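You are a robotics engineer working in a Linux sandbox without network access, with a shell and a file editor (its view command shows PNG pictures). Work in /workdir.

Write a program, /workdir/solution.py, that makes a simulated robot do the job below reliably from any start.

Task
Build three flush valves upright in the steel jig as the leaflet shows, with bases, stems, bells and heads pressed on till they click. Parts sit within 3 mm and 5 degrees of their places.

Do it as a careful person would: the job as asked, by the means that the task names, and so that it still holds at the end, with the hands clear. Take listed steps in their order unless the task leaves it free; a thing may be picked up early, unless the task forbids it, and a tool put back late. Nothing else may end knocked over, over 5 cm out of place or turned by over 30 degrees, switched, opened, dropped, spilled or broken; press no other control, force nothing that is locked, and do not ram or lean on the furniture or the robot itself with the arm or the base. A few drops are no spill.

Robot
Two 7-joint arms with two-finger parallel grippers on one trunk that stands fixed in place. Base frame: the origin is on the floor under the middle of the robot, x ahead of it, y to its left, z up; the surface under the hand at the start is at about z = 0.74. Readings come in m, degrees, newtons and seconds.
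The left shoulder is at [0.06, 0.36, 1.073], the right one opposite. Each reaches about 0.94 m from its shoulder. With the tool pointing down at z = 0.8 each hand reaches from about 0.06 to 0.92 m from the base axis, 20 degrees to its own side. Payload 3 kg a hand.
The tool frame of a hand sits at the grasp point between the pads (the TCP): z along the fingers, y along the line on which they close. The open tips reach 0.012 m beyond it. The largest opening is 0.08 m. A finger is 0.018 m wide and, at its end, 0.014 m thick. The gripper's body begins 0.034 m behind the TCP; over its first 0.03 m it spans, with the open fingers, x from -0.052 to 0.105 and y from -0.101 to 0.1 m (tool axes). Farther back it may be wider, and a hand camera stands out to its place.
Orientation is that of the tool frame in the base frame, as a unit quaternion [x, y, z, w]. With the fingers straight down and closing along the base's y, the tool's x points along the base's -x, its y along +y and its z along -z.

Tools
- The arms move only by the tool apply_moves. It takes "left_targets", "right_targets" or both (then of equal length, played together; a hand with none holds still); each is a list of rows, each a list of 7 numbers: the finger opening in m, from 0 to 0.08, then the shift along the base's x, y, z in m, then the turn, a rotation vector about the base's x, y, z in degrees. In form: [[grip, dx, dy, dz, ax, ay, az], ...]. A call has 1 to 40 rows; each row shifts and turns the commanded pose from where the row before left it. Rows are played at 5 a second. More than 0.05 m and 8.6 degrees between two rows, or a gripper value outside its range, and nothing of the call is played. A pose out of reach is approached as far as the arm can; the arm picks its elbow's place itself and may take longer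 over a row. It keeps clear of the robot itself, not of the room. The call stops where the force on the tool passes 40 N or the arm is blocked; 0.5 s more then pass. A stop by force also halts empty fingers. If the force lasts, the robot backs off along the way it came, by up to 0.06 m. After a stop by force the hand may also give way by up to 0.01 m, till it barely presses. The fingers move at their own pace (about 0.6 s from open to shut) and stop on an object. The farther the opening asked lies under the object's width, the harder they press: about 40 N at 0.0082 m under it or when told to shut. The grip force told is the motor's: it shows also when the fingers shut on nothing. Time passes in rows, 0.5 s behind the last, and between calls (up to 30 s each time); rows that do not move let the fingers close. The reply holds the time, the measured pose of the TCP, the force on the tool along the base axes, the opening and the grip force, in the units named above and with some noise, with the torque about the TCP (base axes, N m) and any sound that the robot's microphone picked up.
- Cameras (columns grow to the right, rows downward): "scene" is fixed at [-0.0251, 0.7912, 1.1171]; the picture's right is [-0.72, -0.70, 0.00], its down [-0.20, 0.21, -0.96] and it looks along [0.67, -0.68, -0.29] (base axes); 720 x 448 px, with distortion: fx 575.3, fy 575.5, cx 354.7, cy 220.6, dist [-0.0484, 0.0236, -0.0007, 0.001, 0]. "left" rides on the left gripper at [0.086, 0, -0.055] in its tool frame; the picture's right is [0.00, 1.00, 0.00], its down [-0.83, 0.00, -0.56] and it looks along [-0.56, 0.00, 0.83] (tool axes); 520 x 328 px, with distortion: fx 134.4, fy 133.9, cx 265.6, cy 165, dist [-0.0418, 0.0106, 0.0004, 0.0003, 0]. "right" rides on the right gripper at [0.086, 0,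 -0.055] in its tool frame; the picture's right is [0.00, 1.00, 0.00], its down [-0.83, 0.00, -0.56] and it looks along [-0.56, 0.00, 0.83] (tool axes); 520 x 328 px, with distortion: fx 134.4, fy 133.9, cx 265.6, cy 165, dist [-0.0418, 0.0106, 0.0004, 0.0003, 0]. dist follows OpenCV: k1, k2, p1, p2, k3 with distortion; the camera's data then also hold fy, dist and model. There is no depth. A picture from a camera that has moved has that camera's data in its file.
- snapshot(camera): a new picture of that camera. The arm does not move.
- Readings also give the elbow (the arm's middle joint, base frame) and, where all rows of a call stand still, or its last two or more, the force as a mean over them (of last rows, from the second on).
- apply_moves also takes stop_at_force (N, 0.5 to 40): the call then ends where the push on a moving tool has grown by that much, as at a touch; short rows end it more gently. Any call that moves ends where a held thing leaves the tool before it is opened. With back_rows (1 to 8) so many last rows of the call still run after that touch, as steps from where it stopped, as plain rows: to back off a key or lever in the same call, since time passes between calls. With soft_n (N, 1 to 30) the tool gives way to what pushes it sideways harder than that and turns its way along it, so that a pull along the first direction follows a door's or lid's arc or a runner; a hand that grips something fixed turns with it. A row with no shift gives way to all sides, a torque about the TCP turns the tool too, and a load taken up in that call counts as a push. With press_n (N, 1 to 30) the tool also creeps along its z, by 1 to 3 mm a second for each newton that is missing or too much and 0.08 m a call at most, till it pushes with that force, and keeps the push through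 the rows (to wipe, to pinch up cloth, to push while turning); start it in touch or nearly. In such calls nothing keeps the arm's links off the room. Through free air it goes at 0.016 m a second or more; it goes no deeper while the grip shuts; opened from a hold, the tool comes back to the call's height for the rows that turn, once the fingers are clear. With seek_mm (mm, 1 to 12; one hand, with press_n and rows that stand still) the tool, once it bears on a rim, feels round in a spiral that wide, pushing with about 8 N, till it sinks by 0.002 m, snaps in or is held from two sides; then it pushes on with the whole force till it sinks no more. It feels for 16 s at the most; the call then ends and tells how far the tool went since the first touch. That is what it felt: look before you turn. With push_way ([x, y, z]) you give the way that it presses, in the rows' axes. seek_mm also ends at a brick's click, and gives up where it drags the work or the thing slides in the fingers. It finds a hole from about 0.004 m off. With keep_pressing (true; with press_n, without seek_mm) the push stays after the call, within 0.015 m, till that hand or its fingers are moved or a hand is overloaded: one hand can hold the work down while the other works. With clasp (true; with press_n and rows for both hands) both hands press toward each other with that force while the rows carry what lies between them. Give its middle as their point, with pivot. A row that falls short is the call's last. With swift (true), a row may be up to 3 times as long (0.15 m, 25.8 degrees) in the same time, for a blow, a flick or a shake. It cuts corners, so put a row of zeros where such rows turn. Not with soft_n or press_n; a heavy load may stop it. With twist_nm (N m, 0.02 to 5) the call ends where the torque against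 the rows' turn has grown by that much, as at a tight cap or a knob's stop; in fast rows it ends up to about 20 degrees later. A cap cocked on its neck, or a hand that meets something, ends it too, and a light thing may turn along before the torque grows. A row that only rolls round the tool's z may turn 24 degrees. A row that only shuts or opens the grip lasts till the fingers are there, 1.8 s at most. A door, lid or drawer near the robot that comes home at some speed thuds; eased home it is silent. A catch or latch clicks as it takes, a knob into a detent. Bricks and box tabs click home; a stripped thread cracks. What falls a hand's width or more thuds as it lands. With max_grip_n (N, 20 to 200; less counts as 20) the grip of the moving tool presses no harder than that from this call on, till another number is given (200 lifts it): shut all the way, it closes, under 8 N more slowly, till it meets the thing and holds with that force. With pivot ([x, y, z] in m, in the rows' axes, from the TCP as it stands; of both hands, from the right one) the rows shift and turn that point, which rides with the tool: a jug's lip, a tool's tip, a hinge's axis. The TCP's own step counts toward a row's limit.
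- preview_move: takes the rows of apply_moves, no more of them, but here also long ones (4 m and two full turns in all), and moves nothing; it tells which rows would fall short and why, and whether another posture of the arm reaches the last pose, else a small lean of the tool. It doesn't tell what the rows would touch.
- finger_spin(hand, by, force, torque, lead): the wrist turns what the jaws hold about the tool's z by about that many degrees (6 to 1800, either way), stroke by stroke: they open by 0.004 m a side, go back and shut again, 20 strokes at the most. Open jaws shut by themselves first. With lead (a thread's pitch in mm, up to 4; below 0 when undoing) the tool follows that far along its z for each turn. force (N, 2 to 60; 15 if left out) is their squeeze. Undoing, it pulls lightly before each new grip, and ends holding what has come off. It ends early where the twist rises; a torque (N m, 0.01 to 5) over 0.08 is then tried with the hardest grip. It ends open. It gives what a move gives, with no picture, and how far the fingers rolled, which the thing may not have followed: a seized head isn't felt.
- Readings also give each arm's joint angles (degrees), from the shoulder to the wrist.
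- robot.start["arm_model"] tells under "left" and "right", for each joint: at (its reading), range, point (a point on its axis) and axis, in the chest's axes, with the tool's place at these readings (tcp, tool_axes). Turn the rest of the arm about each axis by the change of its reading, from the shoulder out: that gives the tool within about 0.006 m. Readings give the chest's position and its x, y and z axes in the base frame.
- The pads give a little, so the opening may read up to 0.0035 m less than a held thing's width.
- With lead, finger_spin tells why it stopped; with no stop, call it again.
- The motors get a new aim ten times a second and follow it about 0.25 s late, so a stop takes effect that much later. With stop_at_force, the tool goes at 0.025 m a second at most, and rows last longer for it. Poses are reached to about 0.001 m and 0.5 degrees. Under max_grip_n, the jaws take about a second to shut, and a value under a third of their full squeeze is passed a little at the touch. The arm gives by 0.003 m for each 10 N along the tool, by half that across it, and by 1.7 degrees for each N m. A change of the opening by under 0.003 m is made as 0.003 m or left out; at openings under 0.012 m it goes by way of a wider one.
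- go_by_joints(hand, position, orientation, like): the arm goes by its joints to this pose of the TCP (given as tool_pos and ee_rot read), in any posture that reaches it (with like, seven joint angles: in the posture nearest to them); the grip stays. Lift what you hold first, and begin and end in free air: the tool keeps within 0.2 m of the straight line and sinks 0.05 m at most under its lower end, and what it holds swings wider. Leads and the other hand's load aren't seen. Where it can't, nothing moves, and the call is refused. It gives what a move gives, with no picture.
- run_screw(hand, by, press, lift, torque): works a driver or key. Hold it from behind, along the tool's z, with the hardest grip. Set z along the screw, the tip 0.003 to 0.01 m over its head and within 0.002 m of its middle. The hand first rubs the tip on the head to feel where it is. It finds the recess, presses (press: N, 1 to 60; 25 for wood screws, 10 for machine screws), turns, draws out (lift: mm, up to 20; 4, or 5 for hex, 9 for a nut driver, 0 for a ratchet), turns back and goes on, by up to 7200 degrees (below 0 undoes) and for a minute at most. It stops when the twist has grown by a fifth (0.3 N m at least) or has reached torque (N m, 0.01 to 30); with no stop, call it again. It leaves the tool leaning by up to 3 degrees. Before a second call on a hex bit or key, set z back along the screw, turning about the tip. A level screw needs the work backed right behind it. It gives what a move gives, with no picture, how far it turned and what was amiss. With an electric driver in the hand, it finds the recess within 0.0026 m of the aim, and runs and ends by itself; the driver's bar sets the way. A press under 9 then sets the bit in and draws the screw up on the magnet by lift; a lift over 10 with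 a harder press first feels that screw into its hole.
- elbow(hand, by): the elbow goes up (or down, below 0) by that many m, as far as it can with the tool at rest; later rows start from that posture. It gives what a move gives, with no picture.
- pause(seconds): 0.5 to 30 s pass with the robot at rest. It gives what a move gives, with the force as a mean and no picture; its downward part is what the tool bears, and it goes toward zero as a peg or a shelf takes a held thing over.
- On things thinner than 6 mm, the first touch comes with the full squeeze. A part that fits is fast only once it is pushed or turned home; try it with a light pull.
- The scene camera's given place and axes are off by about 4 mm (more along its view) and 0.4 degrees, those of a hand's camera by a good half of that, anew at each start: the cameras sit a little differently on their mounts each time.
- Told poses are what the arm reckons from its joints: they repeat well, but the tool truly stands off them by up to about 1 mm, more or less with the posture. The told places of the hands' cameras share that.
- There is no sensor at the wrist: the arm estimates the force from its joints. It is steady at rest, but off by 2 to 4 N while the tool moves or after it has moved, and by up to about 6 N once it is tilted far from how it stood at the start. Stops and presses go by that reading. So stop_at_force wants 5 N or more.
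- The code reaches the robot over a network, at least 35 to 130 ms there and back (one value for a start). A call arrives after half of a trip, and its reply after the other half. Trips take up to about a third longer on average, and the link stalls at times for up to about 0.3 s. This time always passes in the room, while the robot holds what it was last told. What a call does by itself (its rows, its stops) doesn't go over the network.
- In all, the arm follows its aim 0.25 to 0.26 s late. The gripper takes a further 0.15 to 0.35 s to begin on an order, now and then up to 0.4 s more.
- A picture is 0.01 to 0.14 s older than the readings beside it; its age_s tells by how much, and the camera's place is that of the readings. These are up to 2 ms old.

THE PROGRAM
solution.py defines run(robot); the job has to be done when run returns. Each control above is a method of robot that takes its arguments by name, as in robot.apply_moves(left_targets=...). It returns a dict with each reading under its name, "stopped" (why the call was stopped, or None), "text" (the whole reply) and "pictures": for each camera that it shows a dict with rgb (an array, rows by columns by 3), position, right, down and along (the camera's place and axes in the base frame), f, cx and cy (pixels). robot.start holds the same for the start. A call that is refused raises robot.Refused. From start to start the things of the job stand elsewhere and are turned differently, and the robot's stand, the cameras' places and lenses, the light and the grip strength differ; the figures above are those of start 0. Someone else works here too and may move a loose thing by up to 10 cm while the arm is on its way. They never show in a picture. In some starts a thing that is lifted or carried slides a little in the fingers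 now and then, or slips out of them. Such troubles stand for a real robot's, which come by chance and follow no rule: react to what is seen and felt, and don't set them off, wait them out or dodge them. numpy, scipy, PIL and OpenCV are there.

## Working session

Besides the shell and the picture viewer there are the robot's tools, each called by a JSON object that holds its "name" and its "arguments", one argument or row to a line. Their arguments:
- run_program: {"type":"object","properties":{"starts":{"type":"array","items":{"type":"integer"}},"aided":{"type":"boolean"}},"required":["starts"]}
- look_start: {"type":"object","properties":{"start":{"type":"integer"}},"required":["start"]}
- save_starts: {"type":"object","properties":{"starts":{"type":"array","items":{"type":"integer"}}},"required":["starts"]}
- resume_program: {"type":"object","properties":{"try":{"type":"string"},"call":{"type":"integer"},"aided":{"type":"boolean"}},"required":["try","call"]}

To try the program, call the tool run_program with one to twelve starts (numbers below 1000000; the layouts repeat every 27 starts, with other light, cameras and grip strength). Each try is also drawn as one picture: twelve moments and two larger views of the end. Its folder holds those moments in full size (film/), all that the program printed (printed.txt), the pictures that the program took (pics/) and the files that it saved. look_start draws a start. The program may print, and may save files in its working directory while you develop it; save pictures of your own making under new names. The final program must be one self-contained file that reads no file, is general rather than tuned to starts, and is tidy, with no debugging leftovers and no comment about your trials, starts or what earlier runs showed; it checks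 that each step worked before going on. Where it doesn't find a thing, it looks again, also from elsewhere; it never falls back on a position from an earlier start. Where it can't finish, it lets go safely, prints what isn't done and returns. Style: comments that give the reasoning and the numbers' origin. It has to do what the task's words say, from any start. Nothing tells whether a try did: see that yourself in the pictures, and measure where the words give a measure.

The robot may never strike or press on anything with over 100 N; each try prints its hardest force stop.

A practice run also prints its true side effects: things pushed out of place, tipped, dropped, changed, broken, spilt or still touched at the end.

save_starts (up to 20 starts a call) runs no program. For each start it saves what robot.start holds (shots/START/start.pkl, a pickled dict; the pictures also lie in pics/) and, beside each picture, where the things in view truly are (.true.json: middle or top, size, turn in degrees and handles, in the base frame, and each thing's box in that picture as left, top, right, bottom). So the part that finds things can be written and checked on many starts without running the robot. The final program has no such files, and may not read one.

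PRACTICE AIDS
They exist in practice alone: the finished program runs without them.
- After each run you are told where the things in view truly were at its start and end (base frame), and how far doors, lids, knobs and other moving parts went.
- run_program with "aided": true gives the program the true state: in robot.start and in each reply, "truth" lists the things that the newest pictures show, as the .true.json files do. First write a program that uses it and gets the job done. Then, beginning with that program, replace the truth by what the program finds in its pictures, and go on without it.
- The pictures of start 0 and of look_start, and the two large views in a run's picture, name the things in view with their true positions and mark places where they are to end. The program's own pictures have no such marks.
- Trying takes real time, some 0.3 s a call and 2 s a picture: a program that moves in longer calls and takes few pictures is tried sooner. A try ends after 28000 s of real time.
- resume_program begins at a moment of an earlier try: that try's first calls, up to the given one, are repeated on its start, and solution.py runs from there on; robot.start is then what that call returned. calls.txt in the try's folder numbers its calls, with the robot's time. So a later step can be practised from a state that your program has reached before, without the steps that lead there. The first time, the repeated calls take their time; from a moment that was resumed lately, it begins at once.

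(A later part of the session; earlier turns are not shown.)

```bash
cd /workdir; cat src/a_base.py src/b_shape.py src/c_parts.py
```

```text
import copy
import functools
import itertools
from types import SimpleNamespace

import cv2
import numpy as np
from scipy import ndimage
from scipy.linalg import block_diag
from scipy.spatial import cKDTree
from scipy.spatial.distance import cdist
from scipy.spatial.transform import Rotation

X, Y, Z = np.eye(3)
MM = 0.001
TABLE = 0.74                                    # bench top, from the task
DOWN = np.diag([-1.0, 1.0, -1.0])               # tool axes with the fingers straight down
OPEN = 0.08                                     # largest finger opening


# ---------------------------------------------------------------- geometry

def norm(v):
    return np.linalg.norm(v, axis=-1)


def unit(v):
    return v / np.maximum(norm(v), 1e-12)[..., None]


def dot(a, b):
    return np.einsum("...i,...i->...", a, b)


def turn(axis, degrees):
    """Rotation matrix (or matrices) about a unit axis."""
    return Rotation.from_rotvec(np.asarray(axis) * np.asarray(degrees, float)[..., None], degrees=True).as_matrix()


def rotvec(R):
    return Rotation.from_matrix(R).as_rotvec()


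def angle(a, b):
    return np.degrees(np.arccos(np.clip(dot(a, b), -1, 1)))


def frame(z, x=(0.8, 0.36, 0.48)):
    """Axes with the given z and with x as near to the given x as can be."""
    z = unit(np.asarray(z, float))
    y = unit(np.cross(z, x))
    return np.stack([np.cross(y, z), y, z], -1)


def pose(p, R=np.eye(3)):
    """Homogeneous pose (or poses)."""
    p, R = np.asarray(p, float), np.asarray(R, float)
    T = np.zeros(np.broadcast_shapes(p.shape[:-1], R.shape[:-2]) + (4, 4))
    T[..., :3, :3], T[..., :3, 3], T[..., 3, 3] = R, p, 1
    return T


def pos(T):
    return T[..., :3, 3]


def rot(T):
    return T[..., :3, :3]


def axis(T, i=2):
    return T[..., :3, i]


def inv(T):
    R = np.swapaxes(rot(T), -1, -2)
    return pose(-np.einsum("...ij,...j->...i", R, pos(T)), R)


def carry(T, points):
    """Points (n, 3) moved by a pose, or by each of many poses."""
    return points @ np.swapaxes(rot(T), -1, -2) + pos(T)[..., None, :]


def shifted(T, d):
    return pose(pos(T) + d, rot(T))


def between(A, B, step, degrees):
    """Poses on the straight way from A to B, without A, at most that far apart."""
    d, w = pos(B) - pos(A), rotvec(rot(B) @ rot(A).T)
    n = int(max(1, np.ceil(norm(d) / step), np.ceil(np.degrees(norm(w)) / degrees)))
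    f = np.arange(1, n + 1)[:, None] / n
    return pose(pos(A) + f * d, Rotation.from_rotvec(f * w).as_matrix() @ rot(A))
# ---------------------------------------------------------------- shapes

class Turned:
    """A piece turned about an upright axis. Its profile lists radius, height, ... in mm, counter-clockwise."""

    CELL, RIM = 0.5 * MM, 0.05

    def __init__(self, profile, at=(0, 0)):
        self.corners = np.reshape(profile, (-1, 2)) * MM
        self.at = np.array([*at, 0]) * MM
        (_, foot), (radius, top) = self.corners.min(0), self.corners.max(0)
        self.low, self.high = self.at + [-radius, -radius, foot], self.at + [radius, radius, top]
        self.origin = np.array([0, foot - self.RIM])
        self.size = np.array([radius + self.RIM, top - foot + 2 * self.RIM])
        wall = np.zeros(np.round(self.size / self.CELL).astype(int)[::-1] + 1, np.uint8)
        cv2.fillPoly(wall, [np.round((self.corners - self.origin) / self.CELL).astype(np.int32)], 1)
        filled = np.maximum.accumulate(wall[:, ::-1], 1)[:, ::-1]
        self.tables = [((ndimage.distance_transform_edt(1 - m) - ndimage.distance_transform_edt(m) + m) * self.CELL)
                       .astype(np.float32) for m in (wall, filled)]

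    def distance(self, p, solid):
        r, h = np.hypot(p[..., 0] - self.at[0], p[..., 1] - self.at[1]), p[..., 2] - self.origin[1]
        r0, h0 = np.minimum(r, self.size[0]), np.clip(h, 0, self.size[1])
        return self.tables[solid][(h0 / self.CELL + 0.5).astype(int), (r0 / self.CELL + 0.5).astype(int)] + np.hypot(r - r0, h - h0)

    def sides(self):
        """Start, run and outward normal of each side of the profile."""
        run = np.roll(self.corners, -1, 0) - self.corners
        return self.corners, run, unit(run[:, ::-1] * [1, -1])

    def edges(self, step):
        """Points on the rings, each with its tangent and the two faces that meet there (normal times width)."""
        corners, run, normals = self.sides()
        normals = normals * norm(run)[:, None]
        for (r, h), n1, n2 in zip(corners, np.roll(normals, 1, 0), normals):
            if r > 0:
                for a in np.linspace(0, 2 * np.pi, max(8, int(2 * np.pi * r / step)), endpoint=False):
                    e = np.array([np.cos(a), np.sin(a), 0])
                    yield self.at + r * e + h * Z, np.cross(Z, e), n1[0] * e + n1[1] * Z, n2[0] * e + n2[1] * Z

    def flanks(self, step):
        """Points of the profile whose outline runs wherever the line of sight grazes them."""
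        for start, run, n in zip(*self.sides()):
            count = int(norm(run) / step + 0.6) * (n[0] > 0.2)
            for i, side in itertools.product(range(count), (-1, 1)):
                yield (*self.at[:2], *(start + run * (i + 0.5) / count), *n, side)


class Block:
    """A box given by two corners in mm, leaning about its y axis if asked."""

    def __init__(self, low, high, lean=0, at=(0, 0, 0)):
        self.half = np.subtract(high, low) * MM / 2
        self.pose = pose(np.array(at) * MM, turn(Y, lean)) @ pose(np.add(high, low) * MM / 2)
        self.corners = carry(self.pose, self.half * list(itertools.product((-1, 1), repeat=3)))
        self.low, self.high = self.corners.min(0), self.corners.max(0)

    def distance(self, p, solid):
        d = np.abs((p - pos(self.pose)) @ rot(self.pose)) - self.half
        return norm(np.maximum(d, 0)) + np.minimum(d.max(-1), 0)

    def edges(self, step):
        for i, s1, s2 in itertools.product(range(3), (-1, 1), (-1, 1)):
            t, n1, n2 = np.roll(rot(self.pose).T, -i, 0) * [[1], [s1], [s2]]
            a, b, c = np.roll(self.half, -i)
            count = int(2 * a / step + 0.3)
            for k in range(count):
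                yield pos(self.pose) + t * a * ((2 * k + 1) / count - 1) + n1 * b + n2 * c, t, n1 * 2 * c, n2 * 2 * b

    def flanks(self, step):
        return ()


class Shape:
    """A rigid form made of pieces. `step` is the spacing of the points at which its edges are looked for."""

    def __init__(self, name, pieces, step):
        self.name, self.pieces = name, pieces
        self.low, self.high = np.min([p.low for p in pieces], 0), np.max([p.high for p in pieces], 0)
        self.middle, self.radius = (self.low + self.high) / 2, norm(self.high - self.low) / 2
        self.round = all(isinstance(p, Turned) and not p.at.any() for p in pieces)
        self.edges = np.array([e for p in pieces for e in p.edges(step * MM)])
        self.edges = self.edges[self.distance(self.edges[:, 0]) > -MM]
        self.flanks = np.reshape([f for p in pieces for f in p.flanks(step * MM)], (-1, 7))

    def distance(self, p, solid=False):
        return np.min([piece.distance(p, solid) for piece in self.pieces], 0)

    def outline(self, eyes, focal, thin=1):
        """The edges seen from each eye: points, tangents, outward normals, and which of them show.

        A crease counts only where both its faces are over 2.5 pixels wide; else it blurs into the next edge."""
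        point, tangent, n1, n2 = np.swapaxes(self.edges[::thin], 0, 1)
        sight = eyes[:, None] - point
        wide1, wide2 = (dot(sight, n) / dot(sight, sight) * np.reshape(focal, (-1, 1)) for n in (n1, n2))
        n1, n2 = unit(n1), unit(n2)
        faces = (wide1 * wide2 < 0) | ((np.minimum(wide1, wide2) > 2.5) & (dot(n1, n2) < 0.75))

        x, y, r, h, nr, nh, side = self.flanks[::thin].T
        dx, dy = eyes[:, :1] - x, eyes[:, 1:2] - y
        graze = (r - nh * (eyes[:, 2:] - h) / nr) / np.maximum(np.hypot(dx, dy), 1e-6)
        a = np.arctan2(dy, dx) + side * np.arccos(np.clip(graze, -1, 1))
        e = np.stack([np.cos(a), np.sin(a), 0 * a], -1)
        r, nr, nh = r[:, None], nr[:, None], nh[:, None]
        flank = np.stack([x, y, h], -1) + r * e, nr * Z - nh * e, nr * e + nh * Z
        joined = [np.concatenate([np.broadcast_to(a, sight.shape), b], 1) for a, b in zip((point, tangent, unit(n1 + n2)), flank)]
        return *joined, np.concatenate([faces, np.abs(graze) < 1], 1)


class Thing:
    """A shape at a pose."""

    def __init__(self, shape, T):
        self.shape, self.pose, self.support = shape, T, 0.0

    @property
    def middle(self):
        return carry(self.pose, self.shape.middle[None])[0]

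    def local(self, points):
        return (points - pos(self.pose)) @ rot(self.pose)

    def distance(self, points, reach=0.05, solid=True):
        """Distance from the thing, its hollows counted as solid; beyond `reach` just that from its bounding box."""
        p = self.local(points)
        outside = np.maximum(np.abs(p - self.shape.middle) - (self.shape.high - self.shape.middle), 0)
        d = np.sqrt(dot(outside, outside))
        near = d < reach
        d[near] = self.shape.distance(p[near], solid)
        return d

    def hides(self, points, eye):
        """Whether the thing stands between each point and the eye, found by marching along the lines of sight."""
        p = self.local(points)
        way = self.local(eye) - p
        with np.errstate(divide="ignore", invalid="ignore"):
            a, b = (self.shape.low - p) / way, (self.shape.high - p) / way
        t, end = np.maximum(np.minimum(a, b).max(-1), 0), np.minimum(np.maximum(a, b).min(-1), 1)
        hidden, length, live = np.zeros(len(p), bool), norm(way), np.arange(len(p))
        for stride in 1.5 * MM * 1.12 ** np.arange(30):
            live = live[(t[live] < end[live]) & ~hidden[live]]
            if not len(live):
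                break
            d = self.shape.distance(p[live] + t[live, None] * way[live])
            hidden[live] = d <= 0
            t[live] += np.maximum(d, stride) / length[live]
        return hidden
def tube(inner, outer, foot, top, at=(0, 0)):
    return Turned([inner, foot, outer, foot, outer, top, inner, top], at)


class Kind(Shape):
    """A kind of part. `core` lists balls (x, y, z, radius in mm) inside its outline, `rests` the ways it can lie
    (tilt and spin in degrees, and mm between its lowest point and the bench)."""

    def __init__(self, name, pieces, step, core, rests):
        super().__init__(name, pieces, step)
        self.core = np.array(core) * MM
        spine = np.linspace([0, 0, 0], [0, 0, self.high[2]], int(self.high[2] / 0.012) + 2)
        self.skin = np.vstack([np.column_stack([spine, -self.distance(spine, True)]), np.pad(self.edges[::3, 0], ((0, 0), (0, 1)))])
        self.rests = []
        for tilt, spin, lift in rests:
            R = turn(Y, tilt) @ turn(Z, spin)
            height = TABLE + lift * MM - (self.edges[:, 0] @ R.T)[:, 2].min()
            self.rests.append(pose([*-(R @ self.core[0, :3])[:2], height], R))


def ring(radius, height, size):
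    return [(*turn(Z, a)[:2, 0] * radius, height, size) for a in range(0, 360, 60)]


# The parts and the furniture, in mm, as measured in close pictures. A part's frame lies in its foot, z up.
WASHER = Kind("washer", [tube(23.6, 32, 0, 5.5)], 6, ring(28, 3, 4), [(0, 0, 3), (0, 0, 16)])
SEAL = Kind("seal", [Turned([6, 0, 27, 0, 29.3, 3.5, 5.4, 3.5])], 6, ring(14, 2, 12), [(0, 0, 3), (0, 0, 18)])
BASE = Kind("base", [Turned([18.7, 0, 23.2, 0, 23.2, 51.3, 39.4, 51.3, 39.4, 54, 18.7, 54]),
                     Turned([30.7, 72.5, 39.3, 72.5, 39.3, 75.3, 34, 75.3, 34, 83.5, 30.7, 83.5])], 7,
            [(0, 0, 34, 23), (0, 0, 12, 13), (0, 0, 56, 22)] + ring(28, 60, 9)[::2], [(0, 0, 4), (180, 0, 3), (90, 0, 3), (73, 0, 3)])
STEM = Kind("stem", [Turned([0, 0, 5.4, 0, 5.4, 4, 10, 4, 10, 25.3, 29.6, 25.3, 29.6, 27, 27, 28, 27, 86.5, 11.9, 86.5,
                             11.9, 238, 9.4, 238, 9.4, 100, 0, 100])], 6,
            [(0, 0, 57, 27), (0, 0, 150, 12), (0, 0, 226, 12), (0, 0, 188, 12), (0, 0, 112, 12), (0, 0, 12, 10)],
            [(tilt, 0, 4) for tilt in range(0, 90, 4)] + [(tilt, 0, lift) for tilt in range(88, 113, 4) for lift in (1, 10)])
BELL = Kind("bell", [Turned([37, 0, 39, 0, 39, 12.5, 34.6, 13.5, 33.7, 92, 33.1, 102, 30.2, 109, 23, 115.4, 15, 118.5,
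                             12.3, 118.5, 12.3, 114, 24, 109, 30, 98, 32, 10])], 6,
            [(0, 0, 58, 33), (0, 0, 30, 32), (0, 0, 88, 30)], [(0, 0, 4), (10, 0, 4), (180, 0, 3), (93, 0, 3), (83, 0, 3), (103, 0, 3)])
HEAD = Kind("head", [Turned([12.2, 0.6, 15.6, 0.6, 15.6, 28.4, 9.8, 28.4, 9.8, 27, 12.2, 27]),
                     Block((15, -2.6, 2.4), (47.7, 2.6, 5)), Block((15, -2.6, 24), (47.7, 2.6, 26.6)),
                     Block((44.7, -2.6, 5), (47.7, 2.6, 24))], 4,
            [(0, 0, 14, 14), (44, 0, 14, 3), (30, 0, 24, 3), (30, 0, 5, 3)],
            [(4, 0, 4), (18, 0, 3), (-12, 0, 4), (176, 0, 4), (90, 70, 3), (90, -70, 3)])
KINDS = (WASHER, BASE, SEAL, STEM, BELL, HEAD)

SOCKETS, ROWS = (110, 0, -110), (97, 0, -97)
JIG = Shape("jig", [Block((-55, -160, 2), (55, 160, 12))]
            + [Turned([24.5, 12, 36.6, 12, 36.6, 61, 33.6, 61, 33.6, 58, 24.5, 58], (0, y)) for y in SOCKETS], 9)
LEFT_MAT = Shape("left mat", [Block((-170, -140, 0), (149, 140, 6))] + [piece for y in ROWS for piece in (
    Turned([0, 6, 28, 6, 28, 16, 23, 16, 23, 20, 0, 20], (-102, y)), tube(7, 24, 6, 18, (0, y)), tube(24, 30.3, 6, 25, (106, y)))], 12)
RIGHT_MAT = Shape("right mat", [Block((-167, -140, 0), (153, 140, 6))] + [tube(11, 19, 6, 30, (115, y)) for y in ROWS], 10)
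LEAFLET = Shape("leaflet", [Block((0, -210, 0), (2, 210, 302), 29.5, (0, 0, 4)), Block((0, -210, 0), (193, 210, 3))], 15)
TRAY = Shape("tray", [Block((-170, -138, 0), (170, -134, 60)), Block((-170, 134, 0), (170, 138, 60)),
                      Block((-170, -134, 0), (-166, 134, 60)), Block((166, -134, 0), (170, 134, 60))], 15)
CLOTH = Shape("cloth", [Turned([0, 0, 115, 0, 115, 95, 75, 170, 0, 170], (-15, -15))], 50)     # heaped in the tray
BODY = Shape("robot", [Turned([0, 0, 150, 0, 150, 800, 0, 800])]
             + [Turned([0, 0, 80, 0, 80, 400, 0, 400], (60, y)) for y in (-360, 360)], 50)    # trunk and shoulders, from the bench up
```

```bash
cd /workdir; cat src/d_view.py src/e_fit.py src/f_find.py
```

```text
# ---------------------------------------------------------------- pictures

class Mount:
    """What is learnt about one camera: how it really sits, and which hue the bench has in its pictures."""

    def __init__(self, mm, degrees):
        self.doubt = doubt_of([mm] * 3, [degrees] * 3)
        self.error = np.zeros(6)
        self.bench = []


def twist(d):
    return pose(d[:3], Rotation.from_rotvec(d[3:]).as_matrix())


class View:
    """One picture, with the place it was taken from. `gap` is the finger opening, for a camera on a hand."""

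    def __init__(self, picture, mount, gap=None):
        self.mount = mount
        axes = np.array([picture[k] for k in ("right", "down", "along")]).T
        self.told = pose(picture["position"], Rotation.from_matrix(axes).as_matrix())
        self.focal = np.array([picture["f"], picture.get("fy", picture["f"])])
        self.centre = np.array([picture["cx"], picture["cy"]])
        self.dist = picture.get("dist", np.zeros(5))
        self.rgb = np.asarray(picture["rgb"])
        self.open = np.zeros(self.rgb.shape[:2], np.uint8)
        self.open[3:-3, 3:-3] = 1
        if gap is not None:
            self.blank_hand(gap)
        # This mix of the colours ignores shade, is the same for the green bench and the blue mats, and 0.12 higher for grey.
        self.hue = np.log(cv2.GaussianBlur(self.rgb.astype(np.float32), (0, 0), 0.8) + 4) @ np.float32([0.95, -0.63, -0.32])
        green = (self.rgb[::4, ::4] @ [-1.0, 2.0, -1.0])[self.open[::4, ::4] > 0]
        mount.bench.append(np.median(self.hue[::4, ::4][self.open[::4, ::4] > 0][green >= np.percentile(green, 92)]))

    def blank_hand(self, gap):
        """Leave out the palm, which fills the picture's lower edge, and the fingers."""
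        self.open[int(self.centre[1] + 0.72 * self.focal[1]):] = 0
        for block in fingers(gap):
            hull = cv2.convexHull(self.lens(carry(inv(CAMERA), block.corners)).astype(np.int32))
            cv2.fillConvexPoly(self.open, hull, 0)
            cv2.polylines(self.open, [hull], True, 0, 9)

    @property
    def pose(self):
        return self.told @ twist(self.mount.error)

    @property
    def eye(self):
        return pos(self.pose)

    def lens(self, q):
        """Pixels of points given in the camera's frame."""
        depth = np.maximum(q[..., 2], 1e-3)
        x, y = q[..., 0] / depth, q[..., 1] / depth
        k1, k2, p1, p2, k3 = self.dist
        r = np.minimum(x * x + y * y, 6)
        g = 1 + r * (k1 + r * (k2 + r * k3))
        return np.stack([x * g + 2 * p1 * x * y + p2 * (r + 2 * x * x), y * g + 2 * p2 * x * y + p1 * (r + 2 * y * y)], -1) * self.focal + self.centre

    def project(self, points):
        """Points in the camera's frame, their pixels, the flat index of these, and whether the picture shows them."""
        T = self.pose
        q = (points - pos(T)) @ rot(T)
        pixels = self.lens(q)
        rows, columns = self.open.shape
        index = (np.clip(pixels[..., 1], 0, rows - 1) + 0.5).astype(int) * columns + (np.clip(pixels[..., 0], 0, columns - 1) + 0.5).astype(int)
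        return q, pixels, index, (q[..., 2] > 0.02) & (self.open.ravel()[index] > 0)

    def across(self, q, pixels, tangents):
        """The direction in the picture that crosses each edge."""
        t = unit(self.lens(q + 1e-4 * tangents @ rot(self.pose)) - pixels)
        return np.stack([-t[..., 1], t[..., 0]], -1)

    def edges(self):
        """Edge strength at twice the resolution, as a vector of twice the edge's angle, in units of the grain.

        Projected on an expected direction, such vectors give zero on average for clutter and noise."""
        image = np.sqrt(self.rgb.astype(np.float32) + 6)
        image = cv2.GaussianBlur(cv2.resize(image, None, fx=2, fy=2, interpolation=cv2.INTER_CUBIC), (0, 0), 0.9)
        gx, gy = cv2.Sobel(image, -1, 1, 0, scale=0.25), cv2.Sobel(image, -1, 0, 1, scale=0.25)
        vectors = cv2.GaussianBlur(np.dstack([(gx * gx - gy * gy).sum(2), 2 * (gx * gy).sum(2)]), (0, 0), 0.7)
        size = np.sqrt(np.hypot(vectors[..., 0], vectors[..., 1])) + 1e-6
        return vectors / (size * (2 * np.percentile(size[::4, ::4], 30) + 0.06))[..., None]

    def rough_edges(self):
        """The same, with all clear edges alike and smeared over a few pixels, for searching."""
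        level = self.edges / (3 + norm(self.edges))[..., None]
        return cv2.GaussianBlur(cv2.resize(level, None, fx=0.5, fy=0.5, interpolation=cv2.INTER_AREA), (0, 0), 1.5).reshape(-1, 2)

    def inland(self):
        """For each pixel, how far it is from the nearest one that shows bare bench or mat."""
        bare = cv2.medianBlur(((self.hue < np.median(self.mount.bench) + 0.055) & (self.open > 0)).astype(np.uint8), 3)
        _, labels, stats, _ = cv2.connectedComponentsWithStats(bare)
        bare[stats[labels, cv2.CC_STAT_AREA] < 300] = 0             # glimpses through a bore or a loop
        return cv2.distanceTransform(1 - bare, cv2.DIST_L2, 5).ravel()

    def room(self, points):
        """Radius of the largest ball at each point that would cover no bare bench; infinite where the point isn't shown."""
        q, _, index, shown = self.project(points)
        return np.where(shown, self.inland[index] * q[..., 2] / self.focal[0], np.inf)

    def measure(self, points, tangents, reach):
        """For each model edge: how many pixels off the picture has it, how strong it is, and how a shift would move it."""
        q, pixels, _, shown = self.project(points)
        n = self.across(q, pixels, tangents)
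        scale = self.focal[0] / np.maximum(q[:, 2], 0.02)
        width = np.clip(reach * scale, 1.5, 9)
        steps = np.linspace(-1, 1, 19)
        taps = (2 * (pixels[:, None] + (width[:, None] * steps)[..., None] * n[:, None]) + 0.5).astype(np.float32)
        response = np.einsum("nkc,nc->nk", cv2.remap(self.edges, taps, None, cv2.INTER_CUBIC), doubled(n))
        before, here, after = response[:, :-2], response[:, 1:-1], response[:, 2:]
        peaks = np.where((here >= before) & (here > after), np.maximum(here, 0), 0)
        i, k = np.arange(len(q)), np.argmax(peaks / (peaks + 4) * np.exp(-steps[1:-1] ** 2), 1)
        a, b, c = before[i, k], here[i, k], after[i, k]
        offset = width * (steps[k + 1] + (a - c) / np.minimum(a - 2 * b + c, -1e-6) / 18 * (peaks[i, k] > 0))
        slope = scale[:, None] * np.column_stack([n, -dot(n, q[:, :2]) * scale / self.focal[0]])
        return offset, peaks[i, k] * shown, slope, q, width


def doubled(n):
    return np.stack([n[..., 0] ** 2 - n[..., 1] ** 2, 2 * n[..., 0] * n[..., 1]], -1)


CAMERA = pose([0.086, 0, -0.055], frame([-0.56, 0, 0.83], Y))       # in the tool's frame, from the task


def fingers(gap):
    """Pad, shank and root of both fingers, as boxes in the tool's frame."""
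    g = gap / 2 / MM
    spans = [(9, g, g + 14, -10, 12), (10, g + 4, g + 23, -21, -10), (11, g + 2, g + 27, -37, -21)]
    return [Block((-x, min(s * a, s * b), z0), (x, max(s * a, s * b), z1)) for x, a, b, z0, z1 in spans for s in (-1, 1)]
# ---------------------------------------------------------------- fitting shapes to pictures

def doubt_of(shifts, turns, axes=np.eye(3)):
    """How far a fit may stray, in mm and degrees along these axes, as the stiffness of a spring that holds it."""
    frames = block_diag(axes, axes)
    return frames @ np.diag(np.r_[np.multiply(shifts, MM), np.radians(turns)] ** -2.0) @ frames.T


FREE = doubt_of((20, 20, 20), (17, 17, 17))
STANDING = doubt_of((50, 50, 0.01), (0.001, 0.001, 12))


def visible_edges(thing, views, others=(), thin=1):
    """For each view that shows the thing: the view, and the unhidden edge points and tangents in the thing's frame."""
    eyes = np.array([view.eye for view in views])
    points, tangents, normals, faces = thing.shape.outline(thing.local(eyes), [view.focal[0] for view in views], thin)
    for view, p, face in zip(views, points, faces):
        face &= view.project(carry(thing.pose, p))[3]
    which = np.nonzero(faces)
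    starts, seen = carry(thing.pose, points[which] + 1.2 * MM * normals[which]), np.ones(len(which[0]), bool)
    for other in [thing] + [o for o in others if o is not thing]:
        seen[seen] = ~other.hides(starts[seen], eyes[which[0][seen]])
    faces[which] = seen
    return [(view, p[f], t[f]) for view, p, t, f in zip(views, points, tangents, faces) if f.sum() > 5]


def fit(things, views, others=(), reaches=(8, 4, 2), doubt=FREE, mounts=(), thin=1):
    """Move the things (and the cameras on these mounts) till their edges lie on those in the pictures.

    Each stage looks for edges within its reach in mm and takes a few robust Gauss-Newton steps."""
    count = 6 * (len(things) + len(mounts))
    slot = {id(x): slice(6 * i, 6 * i + 6) for i, x in enumerate([*things, *mounts])}
    stiffness = block_diag(*np.broadcast_to(doubt, (len(things), 6, 6)), *[m.doubt for m in mounts])
    state = np.concatenate([np.zeros(6)] * len(things) + [m.error for m in mounts])
    for reach in reaches:
        edges = [visible_edges(thing, views, others, thin) for thing in things]
        for _ in range(3):
            H, b = stiffness.copy(), -stiffness @ state
            for thing, seen in zip(things, edges):
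                for view, points, tangents in seen:
                    points = carry(thing.pose, points)
                    offset, strength, slope, q, width = view.measure(points, tangents @ rot(thing.pose).T, reach * MM)
                    J = np.zeros((len(q), count))
                    g = slope @ rot(view.pose).T
                    J[:, slot[id(thing)]] = np.hstack([g, np.cross(points - thing.middle, g)])
                    if id(view.mount) in slot:
                        J[:, slot[id(view.mount)]] = -np.hstack([slope, np.cross(q, slope)])
                    # An edge is good to half a pixel and the model to 0.7 mm; neighbouring points err alike.
                    variance = 4 * (0.25 + (0.7 * MM * norm(slope)) ** 2)
                    weight = strength ** 2 / (strength ** 2 + 4) / (1 + (offset / (0.35 * width)) ** 2) ** 2 / variance
                    H += J.T @ (J * weight[:, None])
                    b += J.T @ (weight * offset)
            for thing in things:
                if thing.shape.round:           # the pictures say nothing about a spin about its own axis
                    spin = np.r_[0, 0, 0, axis(thing.pose)]
                    H[slot[id(thing)], slot[id(thing)]] += 1e8 * np.outer(spin, spin)
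            step = np.linalg.solve(H, b)
            state += step
            for thing in things:
                thing.pose = pose(thing.middle) @ twist(step[slot[id(thing)]]) @ pose(-thing.middle) @ thing.pose
            for mount in mounts:
                mount.error = state[slot[id(mount)]].copy()
    for thing, seen in zip(things, edges):
        thing.support, thing.seen = support(thing, seen)


def support(thing, edges):
    """The share of a thing's visible edges that the pictures bear out, and how many points that rests on."""
    hits = [np.zeros(0)]
    for view, points, tangents in edges:
        offset, strength, slope, _, _ = view.measure(carry(thing.pose, points), tangents @ rot(thing.pose).T, 2 * MM)
        hits.append(strength ** 2 / (strength ** 2 + 1.5) * np.exp(-0.5 * offset ** 2 / (0.4 + (0.6 * MM * norm(slope)) ** 2)))
    hits = np.concatenate(hits)
    return hits.sum() / (len(hits) + 10), len(hits)


def scan(shape, poses, views, thin=3):
    """A rough score for each of many poses: how well the shape's outline agrees with the pictures' edges."""
    total, count = np.zeros(len(poses)), np.full(len(poses), 30.0)
    for view, i in itertools.product(views, range(0, len(poses), 500)):
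        T = poses[i:i + 500]
        points, tangents, _, faces = shape.outline(carry(inv(T), view.eye[None])[:, 0], view.focal[0], thin)
        which = np.nonzero(faces)
        q, pixels, index, shown = view.project(carry(T, points)[which])
        n = view.across(q, pixels, (tangents @ np.swapaxes(rot(T), 1, 2))[which])
        total[i:i + 500] += np.bincount(which[0], dot(view.rough_edges[index], doubled(n)) * shown, len(T))
        count[i:i + 500] += np.bincount(which[0], shown, len(T))
    return total / count
# ---------------------------------------------------------------- finding things

def grid(centre, half, step):
    """Points of a level grid about a centre."""
    x, y = np.meshgrid(*[np.arange(-h, h + step / 2, step) for h in np.broadcast_to(half, 2)])
    return np.column_stack([x.ravel(), y.ravel(), 0 * x.ravel()]) + [centre[0], centre[1], 0]


def nearest(views, point, count):
    """The views that show a point in the most detail."""
    shown = [view for view in views if view.project(point[None])[3][0]]
    return sorted(shown, key=lambda view: norm(view.eye - point) / view.focal[0])[:count]


def find_furniture(shape, centre, half, yaws, views, known=()):
    """The best place for something that stands flat on the bench, within `half` of the centre."""
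    poses = pose(grid(centre, half, 0.008)[:, None] + TABLE * Z, turn(Z, yaws)).reshape(-1, 4, 4)
    best = poses[np.argsort(-scan(shape, poses, views))[:40]]
    tries = []
    while len(best) and len(tries) < 3:
        tries.append(Thing(shape, best[0]))
        fit(tries[-1:], views, known, (8, 6, 4, 2), STANDING)
        best = best[norm(pos(best) - pos(best[0])) > 0.02]
    return max(tries, key=lambda thing: thing.support)


def room(points, views):
    """Radius of the largest ball at each point that covers no bare bench; one picture may err."""
    return np.sort([view.room(points) for view in views], 0)[1]


def misfit(points, radius, views, known):
    """How badly a ball at each point suits the outlines in the pictures; infinite where it can't be at all."""
    free = room(points, views)
    bad = np.where((free >= radius - 9 * MM) & (free < np.inf), np.minimum(np.abs(free - radius), 0.008), np.inf)
    for thing in known:
        alive = np.flatnonzero(bad < np.inf)
        bad[alive[thing.distance(points[alive], 0.035, False) < radius - 11 * MM]] = np.inf
    return bad


def possible_poses(kind, spots, views, known):
    """Resting poses at these spots whose core lies inside the outlines in the pictures, the snuggest first."""
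    found, costs = [], []
    for rest in kind.rests:
        core = carry(rest, kind.core[:, :3])
        at = spots[misfit(spots + core[0], kind.core[0, 3], views, known) < np.inf]
        reach = 0 if kind.round and abs(rest[2, 2]) > 0.999 else norm(core[:, :2]).max()
        if reach:
            # A part's thickest place has the most room around; the rim of some large blind area has not.
            around = np.max([room(at + core[0] + 0.012 * way, views) for way in (X, -X, Y, -Y)], 0)
            at = at[np.argsort(around - room(at + core[0], views))[:200]]
        turns = turn(Z, np.linspace(0, 360, int(2 * np.pi * reach / 0.009) + 1, endpoint=False))
        i, k = np.divmod(np.arange(len(at) * len(turns)), len(turns))
        cost = misfit(at + core[0], kind.core[0, 3], views, ())[i]
        for ball, radius in zip(core[1:], kind.core[1:, 3]):
            cost += misfit(at[i] + (turns @ ball)[k], radius, views, known)
            i, k, cost = (a[cost < np.inf] for a in (i, k, cost))
        found.append(pose(at[i], turns[k]) @ rest)
        costs.append(cost)
    return np.concatenate(found)[np.argsort(np.concatenate(costs))]


def overlap(a, b):
    """Whether two things claim the same place."""
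    inside = b.distance(carry(a.pose, a.shape.edges[::3, 0]), solid=True) < -4 * MM
    return isinstance(b.shape, Kind) and (inside.mean() > 0.15 or norm(a.middle - b.middle) < 0.012)


def colour_suits(thing, views):
    """Seals are orange and washers dark; their round outlines alone are too much like other rings."""
    points = carry(thing.pose, thing.shape.core[:, :3])
    sights = [(view, view.project(points)) for view in views]
    hue = np.concatenate([view.hue.ravel()[index[shown]] - np.median(view.mount.bench) for view, (_, _, index, shown) in sights])
    light = np.concatenate([view.rgb.reshape(-1, 3)[index[shown], 1] / np.percentile(view.rgb[::8, ::8, 1], 70) for view, (_, _, index, shown) in sights])
    if thing.shape is SEAL:
        return np.mean(hue > 0.5) > 0.4
    return thing.shape is not WASHER or np.mean((light < 0.6) & (hue < 0.5)) > 0.4


def apart(kind, poses, T):
    """How far each pose is from T, measured at the part's ends."""
    marks = np.array([[0, 0, kind.low[2]], [0, 0, kind.high[2]], [0 if kind.round else kind.high[0], 0, 0]])
    return norm(carry(poses, marks) - carry(T, marks)).max(-1)


def distinct(kind, poses, count, gap):
    """The first poses of a list that are not near an earlier one."""
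    kept = []
    while len(poses) and len(kept) < count:
        kept.append(poses[0])
        poses = poses[apart(kind, poses, poses[0]) > gap]
    return np.array(kept)


def polish(kind, poses, views, spreads=(4, 3, 2, 1.5)):
    """Jolt each pose about and keep what scores best. The poses come back best first."""
    rng, scale = np.random.default_rng(0), np.array([1, 1, 0.5, *np.array([0.5, 0.5, 1]) / kind.radius]) * MM
    for spread in spreads:
        jolts = rng.normal(size=(20, 6)) * scale * spread
        jolts[0] = 0
        middles = carry(poses, kind.middle[None])
        turns = Rotation.from_rotvec(jolts[:, 3:]).as_matrix() @ rot(poses)[:, None]
        tries = pose(middles + jolts[:, :3] - turns @ kind.middle, turns)
        scores = scan(kind, tries.reshape(-1, 4, 4), views).reshape(len(poses), -1)
        poses = tries[np.arange(len(poses)), scores.argmax(1)]
    return poses[np.argsort(-scores.max(1))]


def best_fits(kind, poses, count, views, known):
    """Up to `count` well-supported parts, found one after the other from rough poses."""
    poses, found = poses[np.argsort(-scan(kind, poses, views, 5))], []
    for _ in range(count + 3):
        if not len(poses) or sum(thing.support > 0.58 for thing in found) >= count:
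            break
        rough = distinct(kind, poses, 30, 0.006 + 0.06 * kind.radius)
        tries = [Thing(kind, T) for T in distinct(kind, polish(kind, rough, views), 7, 0.003 + 0.1 * kind.radius)]
        for thing in tries:
            fit([thing], nearest(views, thing.middle, 8), known + found, (5, 4, 3, 2))
        sound = [t for t in tries if t.support > 0.3 and colour_suits(t, views) and not any(overlap(t, other) for other in known + found)]
        best = max(sound, key=lambda thing: thing.support, default=None)
        found += [best] if best else []
        for thing in [best] if best else tries:
            poses = poses[np.mean(thing.distance(carry(poses, kind.core[:, :3])) < 6 * MM, 1) < 0.3]
    found.sort(key=lambda thing: -thing.support)
    best_fits.info = [round(t.support, 2) for t in found[count:]]
    return found[:count]


def find_parts(kind, count, spots, views, known):
    return best_fits(kind, possible_poses(kind, spots, views, known)[:15000], count, views, known)
```

```bash
cd /workdir; cat src/g_grasp.py src/k_chain.py src/l_plan.py
```

```text
# ---------------------------------------------------------------- the hand and its grasps

def balls(xs, ys, zs, radius):
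    return [(*centre, radius) for centre in itertools.product(xs, ys, zs)]


# The gripper without its fingers as balls (x, y, z, radius in mm, tool axes): palm, sides, camera, its strut, wrist.
PALM = np.array(balls((-11, 11), np.linspace(-93, 93, 15), [-44], 8) + balls([0], np.linspace(-79, 79, 9), [-60], 22)
                + balls([0], np.linspace(-76, 76, 7), [-86], 27) + balls((-13, 13), (-95, 95), (-60, -80, -100), 9)
                + balls([-36], [0], (-61, -73), 18) + [(94, 0, -68, 20), (75, 0, -82, 13), (57, 0, -91, 12), (40, 0, -97, 12)]
                + [(0, -95, -120, 16), (0, 58, -133, 34)] + balls([0], [0], (-130, -165, -200), 48)) * MM
FINGER = np.array(balls((-4.5, 4.5), (4.5, 9.5), (7.5, -3), 4.5) + [(0, 13, -15, 10), (0, 15, -28, 12)]) * MM
PALM_GAP = 3 * MM                               # kept between the gripper's body and anything else


def hand_balls(gap):
    """The whole gripper at an opening, or at each of many."""
    finger = FINGER + np.multiply.outer(gap, [0, 0.5, 0, 0])[..., None, :]
    palm = np.broadcast_to(PALM + [0, 0, 0, PALM_GAP], np.shape(gap) + PALM.shape)
    return np.concatenate([palm, finger, finger * [1, -1, 1, 1]], -2)


def moved(T, spheres):
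    """Balls carried by poses."""
    centres = carry(T, spheres[..., :3])
    return np.concatenate([centres, np.broadcast_to(spheres[..., 3:], centres.shape[:-1] + (1,))], -1)


def grasp(width, height, pitch, cost, short=0, spin=0, x=0):
    """The tool in a part's frame. Pitch 0 comes from the top; above 0 the camera is on the side of the foot.

    The TCP stays `short` mm before the point (x, 0, height), so that the palm clears a thick part."""
    R = turn(Z, spin) @ turn(Y, -pitch) @ DOWN
    return pose((np.array([x, 0, height]) - short * R[:, 2]) * MM, R), width * MM, cost


def both(*pitches):
    return sorted({sign * pitch for pitch in pitches for sign in (-1, 1)})


def grasp_table(kind, grasps):
    """Those of the grasps that keep the palm off the part itself."""
    T, width, cost = map(np.array, zip(*grasps))
    palm = moved(T, PALM)
    free = (kind.distance(palm[..., :3], True) - palm[..., 3]).min(1) > 2 * MM
    return SimpleNamespace(pose=T[free], width=width[free], cost=cost[free], opening=np.minimum(width[free] + 0.018, OPEN))


GRASPS = {kind: grasp_table(kind, grasps) for kind, grasps in {
    # Flat parts are pinched by the rim with the very tips, so that they can be let go close above their seats.
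    WASHER: [grasp(64, 13, 0, 0)] + [grasp(64, 0.5, p, 1.5, 12) for p in both(25)],
    SEAL: [grasp(58, 10.5, 0, 0), grasp(58, 12.7, 0, 1)] + [grasp(58, -1.5, p, 1.5, 12) for p in both(25)],
    # A base is held by its top ring, the fingers against the flange; by its tail only to lay it over.
    BASE: [grasp(67, 87.8, 0, 0)] + [grasp(67, 85, p, 2, 4) for p in both(90)] + [grasp(67, 85, p, 2.5, 7) for p in both(78)]
          + [grasp(46, 22, p, 4) for p in both(120, 140, 160)],
    STEM: [grasp(24, 214, 0, 0.2)]
          + [grasp(24, h, p, 0.3 + abs(h - 115) / 130 + short / 12, short) for h in range(102, 230, 18) for short in (1, 6)
             for p in both(30, 45, 60, 75, 90, 105, 120, 135)]
          + [grasp(54, h, p, 0.3, 2) for h in (44, 58, 72) for p in both(45, 60, 75, 90, 105, 120, 135)],
    BELL: [grasp(67, 94, p, abs(p) / 100) for p in both(0, 20, 40)]
          + [grasp(67, h, p, abs(h - 75) / 100, 6) for h in (45, 60, 75, 88) for p in both(60, 67, 75, 82, 90, 105, 120)],
    # A head is held by its sleeve beside the loop; one that lies on its side, across sleeve and loop.
    HEAD: [grasp(31, 17, p, abs(p) / 60 + abs(s) / 60, 0, s + flip) for p in both(0, 20, 40) for s in both(0, 30) for flip in (0, 180)]
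          + [grasp(63, 14.5, p, 2, 4, s, 16) for p in both(60, 75, 90, 110, 135) for s in (-90, 90)],
}.items()}


class World:
    """Everything that a hand must keep clear of."""

    def __init__(self):
        self.things, self.arms, self.floor, self.wall = [Thing(BODY, pose(TABLE * Z))], [], TABLE, np.inf

    def without(self, *things):
        other = copy.copy(self)
        other.things = [thing for thing in self.things if thing not in things]
        return other

    def including(self, *things):
        other = copy.copy(self)
        other.things = self.things + list(things)
        return other

    def clearance(self, spheres, own=None):
        """Least distance of each set of balls (..., n, 4) from the bench, the wall, the things and the other arm."""
        points, radii = spheres[..., :3].reshape(-1, 3), spheres[..., 3].ravel()
        d = np.minimum(points[:, 2] - self.floor, self.wall - points[:, 0])
        squares = dot(points, points)
        bodies = [(t.middle, t.shape.radius, t) for t in self.things] + [(*arm.bounds(), arm) for arm in self.arms if arm is not own]
        for middle, radius, body in bodies:
            near = np.flatnonzero(squares - points @ (2 * middle) + middle @ middle < (radius + radii + 0.04) ** 2)
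            if len(near):
                d[near] = np.minimum(d[near], body.distance(points[near], radii[near] + 0.04))
        return np.minimum((d - radii).reshape(spheres.shape[:-1]).min(-1), 0.04)
# ---------------------------------------------------------------- kinematics

class Chain:
    """Kinematics of one arm, for many postures at once."""

    def __init__(self, model, chest):
        self.zero = np.radians(model["at"])
        self.low, self.high = np.radians(model["range"]).T
        self.low[3] = np.radians(27)                # here the arm is stretched; the elbow must not pass over
        self.points = np.array(model["point"]) + chest
        self.axes = unit(np.array(model["axis"]))
        self.tool = pose(np.array(model["tcp"]) + chest, Rotation.from_matrix(np.array(model["tool_axes"]).T).as_matrix())
        self.skew = np.cross(np.eye(3), self.axes[:, None])

        # A stock of ordinary postures over the bench, to start solutions from.
        q = np.random.default_rng(0).uniform(*np.radians([[-100, -70, -100, 32, -145, -15, 0], [100, 85, 100, 160, 145, 160, 0]]), (150000, 7))
        T, points, _ = self.forward(q)
        keep = (pos(T)[:, 0] > 0.2) & (np.abs(pos(T)[:, 2] - 1) < 0.32) & (axis(T)[:, 2] < 0.3) & (points[:, 3:5, 2].min(1) > 0.84)
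        self.stock, self.stock_poses, self.index = q[keep], T[keep], cKDTree(self.features(T[keep]))

    @staticmethod
    def features(T):
        return np.hstack([pos(T) - 0.2 * axis(T), 0.2 * axis(T)])

    def forward(self, q):
        """Tool poses, and a point and the axis of each joint."""
        R, t = np.tile(np.eye(3), (len(q), 1, 1)), np.zeros((len(q), 3))
        points, axes = [], []
        for p, a, K, d in zip(self.points, self.axes, self.skew, (q - self.zero).T):
            points.append(R @ p + t)
            axes.append(R @ a)
            R = R @ (np.eye(3) + np.sin(d)[:, None, None] * K + (1 - np.cos(d))[:, None, None] * (K @ K))
            t = points[-1] - R @ p
        return pose(t, R) @ self.tool, np.stack(points, 1), np.stack(axes, 1)

    def links(self, q):
        """Balls along the forearm and the wrist."""
        T, points, axes = self.forward(q)
        elbow, wrist, side = points[:, 3], points[:, 4], 0.07 * axes[:, 5]
        centres = [elbow + f * (wrist - elbow) for f in (0, 0.25, 0.5, 0.75, 1)] + [wrist + side, wrist - side, pos(T) - 0.22 * axis(T)]
        radii = np.broadcast_to([[0.09], [0.075], [0.075], [0.08], [0.07], [0.06], [0.06], [0.06]], (len(q), 8, 1))
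        return np.concatenate([np.stack(centres, 1), radii], 2)

    def strain(self, q):
        """Cost of postures: joints near their limits, and a twisted arm."""
        margins = np.degrees(np.minimum(q - self.low, self.high - q))
        return 3 * np.exp(-margins / [12, 12, 12, 7, 12, 12, 12]).sum(-1) + 0.12 * np.abs(q[..., [0, 2, 4]]).sum(-1)

    def solve(self, T, q, rounds=5, centre=0.0):
        """Damped least squares from the postures q. `centre` spends the spare joint on keeping off the limits."""
        q, room = np.array(q), np.radians([9, 9, 9, 4, 9, 9, 9])
        for i in range(rounds + 1):
            now, points, axes = self.forward(q)
            error = np.hstack([pos(T) - pos(now), 0.3 * rotvec(rot(T) @ np.swapaxes(rot(now), 1, 2))])
            if i == rounds:
                return q, norm(error) < 0.001
            J = np.concatenate([np.cross(axes, pos(now)[:, None] - points), 0.3 * axes], 2)
            free = np.where((q <= self.low + room) | (q >= self.high - room), 0.1, 1.0)
            pull = centre * (i < rounds - 4) * (np.exp(3 * (self.low - q)) - np.exp(3 * (q - self.high)))
            A = np.swapaxes(J, 1, 2) @ (J * free[..., None]) + 1e-4 * np.eye(6)
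            miss = error - np.einsum("nji,nj->ni", J, pull)
            step = free * np.einsum("nji,ni->nj", J, np.linalg.solve(A, miss[..., None])[..., 0]) + pull
            step *= np.minimum(1, 0.5 / np.maximum(np.abs(step).max(1), 1e-9))[:, None]
            q = np.clip(q + step, self.low + room, self.high - room)

    def postures(self, T, tries=4):
        """A few postures for each pose, and which of them reach it."""
        k = self.index.query(self.features(T), tries)[1].ravel()
        T, q, near = np.repeat(T, tries, 0), self.stock[k], self.stock_poses[k]
        roll = np.arctan2(dot(axis(T, 0), axis(near, 1)), dot(axis(T, 0), axis(near, 0))) * np.sign(self.axes[6] @ axis(self.tool))
        middle = (self.low[6] + self.high[6]) / 2
        q[:, 6] = (roll - middle + np.pi) % (2 * np.pi) + middle - np.pi
        q, reached = self.solve(T, q, 10, 0.3)
        return q.reshape(-1, tries, 7), reached.reshape(-1, tries)

    def follow(self, paths, q):
        """The postures that rows along the paths (n, steps) lead to, and how far along each the arm gets."""
        track, reached = [], []
        for T in np.swapaxes(paths, 0, 1):
            q, ok = self.solve(T, q, 3)
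            track.append(q)
            reached.append(ok)
        return np.stack(track, 1), np.logical_and.accumulate(np.stack(reached, 1), 1)
# ---------------------------------------------------------------- planning

FREE_AIR = 0.025                                # clearance for the fast moves by joints
SPINS = turn(Z, np.arange(0, 360, 10))


def tightness(clearance):
    return 2 * np.clip(1 - clearance / 0.014, 0, 1) ** 2


def best_postures(arm, world, T, tries=4):
    """The easiest collision-free posture for each pose, and its cost; infinite where there is none."""
    q, reached = arm.postures(T, tries)
    cost = np.full(reached.shape, np.inf)
    free = world.clearance(arm.links(q[reached]), arm)
    cost[reached] = np.where(free > 0.008, arm.strain(q[reached]) + tightness(free / 2), np.inf)
    return q[np.arange(len(T)), cost.argmin(1)], cost.min(1)


def holds(arm, world, kind, place):
    """All ways for the open hand to stand around a part at a place: grasp number, tool pose, posture and cost."""
    table = GRASPS[kind]
    spins = pose(np.zeros(3), SPINS if kind.round else SPINS[:1])
    number = np.repeat(np.arange(len(table.pose)), len(spins))
    T = (place @ spins @ table.pose[:, None]).reshape(-1, 4, 4)
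    keep = (axis(T)[:, 2] < 0.1) & (norm(pos(T) - 0.21 * axis(T) - arm.points[0]) < 0.81) & (moved(T, PALM[-12:])[..., 2].min(1) > TABLE + 0.015)
    number, T = number[keep], T[keep]
    hand = moved(T, hand_balls(table.opening)[number])
    palm, fingers = world.clearance(hand[:, :len(PALM)], arm), world.clearance(hand[:, len(PALM):], arm)
    keep = (palm > 0) & (fingers > 0.2 * MM)
    number, T, cost = number[keep], T[keep], (tightness(palm) + 0.5 * tightness(2 * fingers))[keep]
    q, strain = best_postures(arm, world, T) if len(T) else (np.zeros((0, 7)), np.zeros(0))
    keep = strain < np.inf
    return SimpleNamespace(number=number[keep], pose=T[keep], q=q[keep], cost=(cost + strain)[keep])


def way_out(arm, world, T, q, gap, leads, load=None, snug=False):
    """The cheapest way from a tool pose into free air: along one of the leads, then straight up.

    `load` are the balls of a held part, which may not get deeper into anything than it starts, unless it is `snug` in a seat."""
    best = None
    for rank, lead in enumerate(leads):
        corners = np.cumsum([np.zeros(3), *lead, 0.3 * Z], 0)
        shifts = np.vstack([np.zeros(3)] + [np.linspace(a, b, int(norm(b - a) / 0.013) + 2)[1:] for a, b in zip(corners, corners[1:])])
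        path = shifted(T, shifts)
        hand = world.clearance(moved(path, hand_balls(gap)), arm)
        part = hand if load is None else world.clearance(moved(path, load), arm)
        sound = (hand > min(hand[0], MM) - 0.7 * MM) & (snug | (part > min(part[0], 0) - 2.5 * MM))
        free = np.where(np.logical_and.accumulate(sound) & (shifts[:, 2] >= corners[-2, 2]) & (norm(shifts) >= norm(corners[-2])), np.minimum(hand, part), -1)
        end = np.argmax(np.minimum(free, FREE_AIR + 3 * MM))
        if free[end] < 0.012:
            continue
        track, reached = (a[0] for a in arm.follow(path[None, :end + 1], q[None]))
        links = world.clearance(arm.links(track), arm)
        end = np.argmax(np.where(reached & np.logical_and.accumulate(links > 0.005), np.minimum(np.minimum(free[:end + 1], links), FREE_AIR), -1))
        if not reached[end] or min(free[end], links[end]) < 0.012:
            continue
        cost = 0.4 * rank + 0.5 * tightness(hand[min(3, end):end + 1].min()) + tightness(free[end] / 2) + arm.strain(track[:end + 1]).max() - arm.strain(q)
        if best is None or cost < best.cost:
            turning = [shifted(T, c) for c in corners[:-1] if norm(c - shifts[end]) > 1e-6]
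            best = SimpleNamespace(poses=turning + [path[end]], q=track[end], cost=cost)
        if best.cost < 0.4 * (rank + 1):
            break
    return best


def empty_leads(T):
    """Open fingers slide off a part along their own length, or slanting upward."""
    slant = unit(Z - dot(Z, axis(T, 1)) * axis(T, 1))
    return [[-0.06 * axis(T)], [0.06 * unit(slant - axis(T))], [0.06 * slant], [-0.11 * axis(T)]]


def loaded_leads(T, place):
    """A part is lifted straight up; one that lies under or against something is first drawn out."""
    level = unit(axis(place) * [1, 1, 0])
    if norm(axis(place)[:2]) < 0.15:
        return [[0.02 * Z]]
    across = np.cross(Z, level)
    return [[0.02 * Z], [0.05 * unit(Z - axis(T))]] + [[0.008 * Z, length * way] for length in (0.06, 0.13) for way in (-level, level, across, -across)]


def route(arm, world, start, goal, load):
    """Postures from start to goal with free joint moves between them, staying low; None if there are none."""
    def free(q):
        return np.minimum(world.clearance(moved(arm.forward(q)[0], load), arm), world.clearance(arm.links(q), arm))

    need = min(FREE_AIR, free(np.array([start, goal])).min() - 2 * MM)

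    def passable(a, b):
        return free(np.linspace(a, b, int(np.abs(b - a).max() / 0.03) + 2)).min() >= need

    def raised(q, heights):
        path = shifted(arm.forward(q[None])[0][0], np.outer(np.arange(1, 15) * 0.025, Z))
        track, reached = (a[0] for a in arm.follow(path[None], q[None]))
        return [(0, q)] + [(i, track[i - 1]) for i in heights if reached[i - 1]]

    if passable(start, goal):
        return [goal]
    ups, downs = ([(i, p) for i, p in raised(q, (2, 4, 7, 10, 14)) if not i or passable(q, p)] for q in (start, goal))
    middle = (start + goal) / 2
    hubs = [(0, None)] + [(2 + i + k, q) for k, share in ((0, 0), (2, 0.4), (4, 0.8))
                          for i, q in raised(middle + share * (arm.home - middle) * [0, 1, 0, 1, 0, 0, 0], (4, 8, 14))]
    known = functools.cache(lambda a, b: passable(np.array(a), np.array(b)))
    for (_, up), (_, hub), (_, down) in sorted(itertools.product(ups, hubs, downs), key=lambda c: sum(x[0] for x in c)):
        stops = [tuple(q) for q in (up, hub, down) if q is not None]
        if all(known(a, b) for a, b in zip(stops, stops[1:])):
            return [np.array(q) for q in dict.fromkeys([tuple(start), *stops, tuple(goal)])][1:]
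    return None


def plan_move(arm, world, part, goal, picks, places, limit=np.inf):
    """The best way for this arm to take the part to the goal with one grasp, or None. `world` is without the part."""
    table, after = GRASPS[part.shape], world.including(Thing(part.shape, goal))
    options = sorted((table.cost[n] + picks.cost[i] + places.cost[k] + 0.15 * np.abs(picks.q[i] - places.q[k]).max(), n, i, k)
                     for n in np.intersect1d(picks.number, places.number)
                     for i in cheapest(picks, n) for k in cheapest(places, n))

    @functools.cache
    def ends(taking, i):
        side, place, around = (picks, part.pose, world.including(part)) if taking else (places, goal, after)
        n, T, q = side.number[i], side.pose[i], side.q[i]
        empty = way_out(arm, around, T, q, table.opening[n], empty_leads(T))
        load = moved(inv(T) @ place, part.shape.skin)
        loaded = empty and way_out(arm, world, T, q, table.width[n], loaded_leads(T, place) if taking else [[0.02 * Z]], load, not taking)
        return loaded and SimpleNamespace(pose=T, q=q, empty=empty, loaded=loaded, cost=empty.cost + loaded.cost)

    best = None
    for cost, n, i, k in options:
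        if cost > limit - 0.3 or ends.cache_info().currsize > 80:
            break
        pick = ends(True, i)
        place = pick and ends(False, k)
        if place and cost + pick.cost + place.cost < limit:
            load = np.vstack([hand_balls(table.width[n]), moved(inv(pick.pose) @ part.pose, part.shape.skin)])
            if route(arm, world, pick.loaded.q, place.loaded.q, load):
                limit = cost + pick.cost + place.cost
                best = SimpleNamespace(arm=arm, part=part, goal=goal, pick=pick, place=place, cost=limit, width=table.width[n], opening=table.opening[n], n=n)
    return best


def cheapest(side, number, count=4):
    which = np.flatnonzero(side.number == number)
    return which[np.argsort(side.cost[which])[:count]]
```

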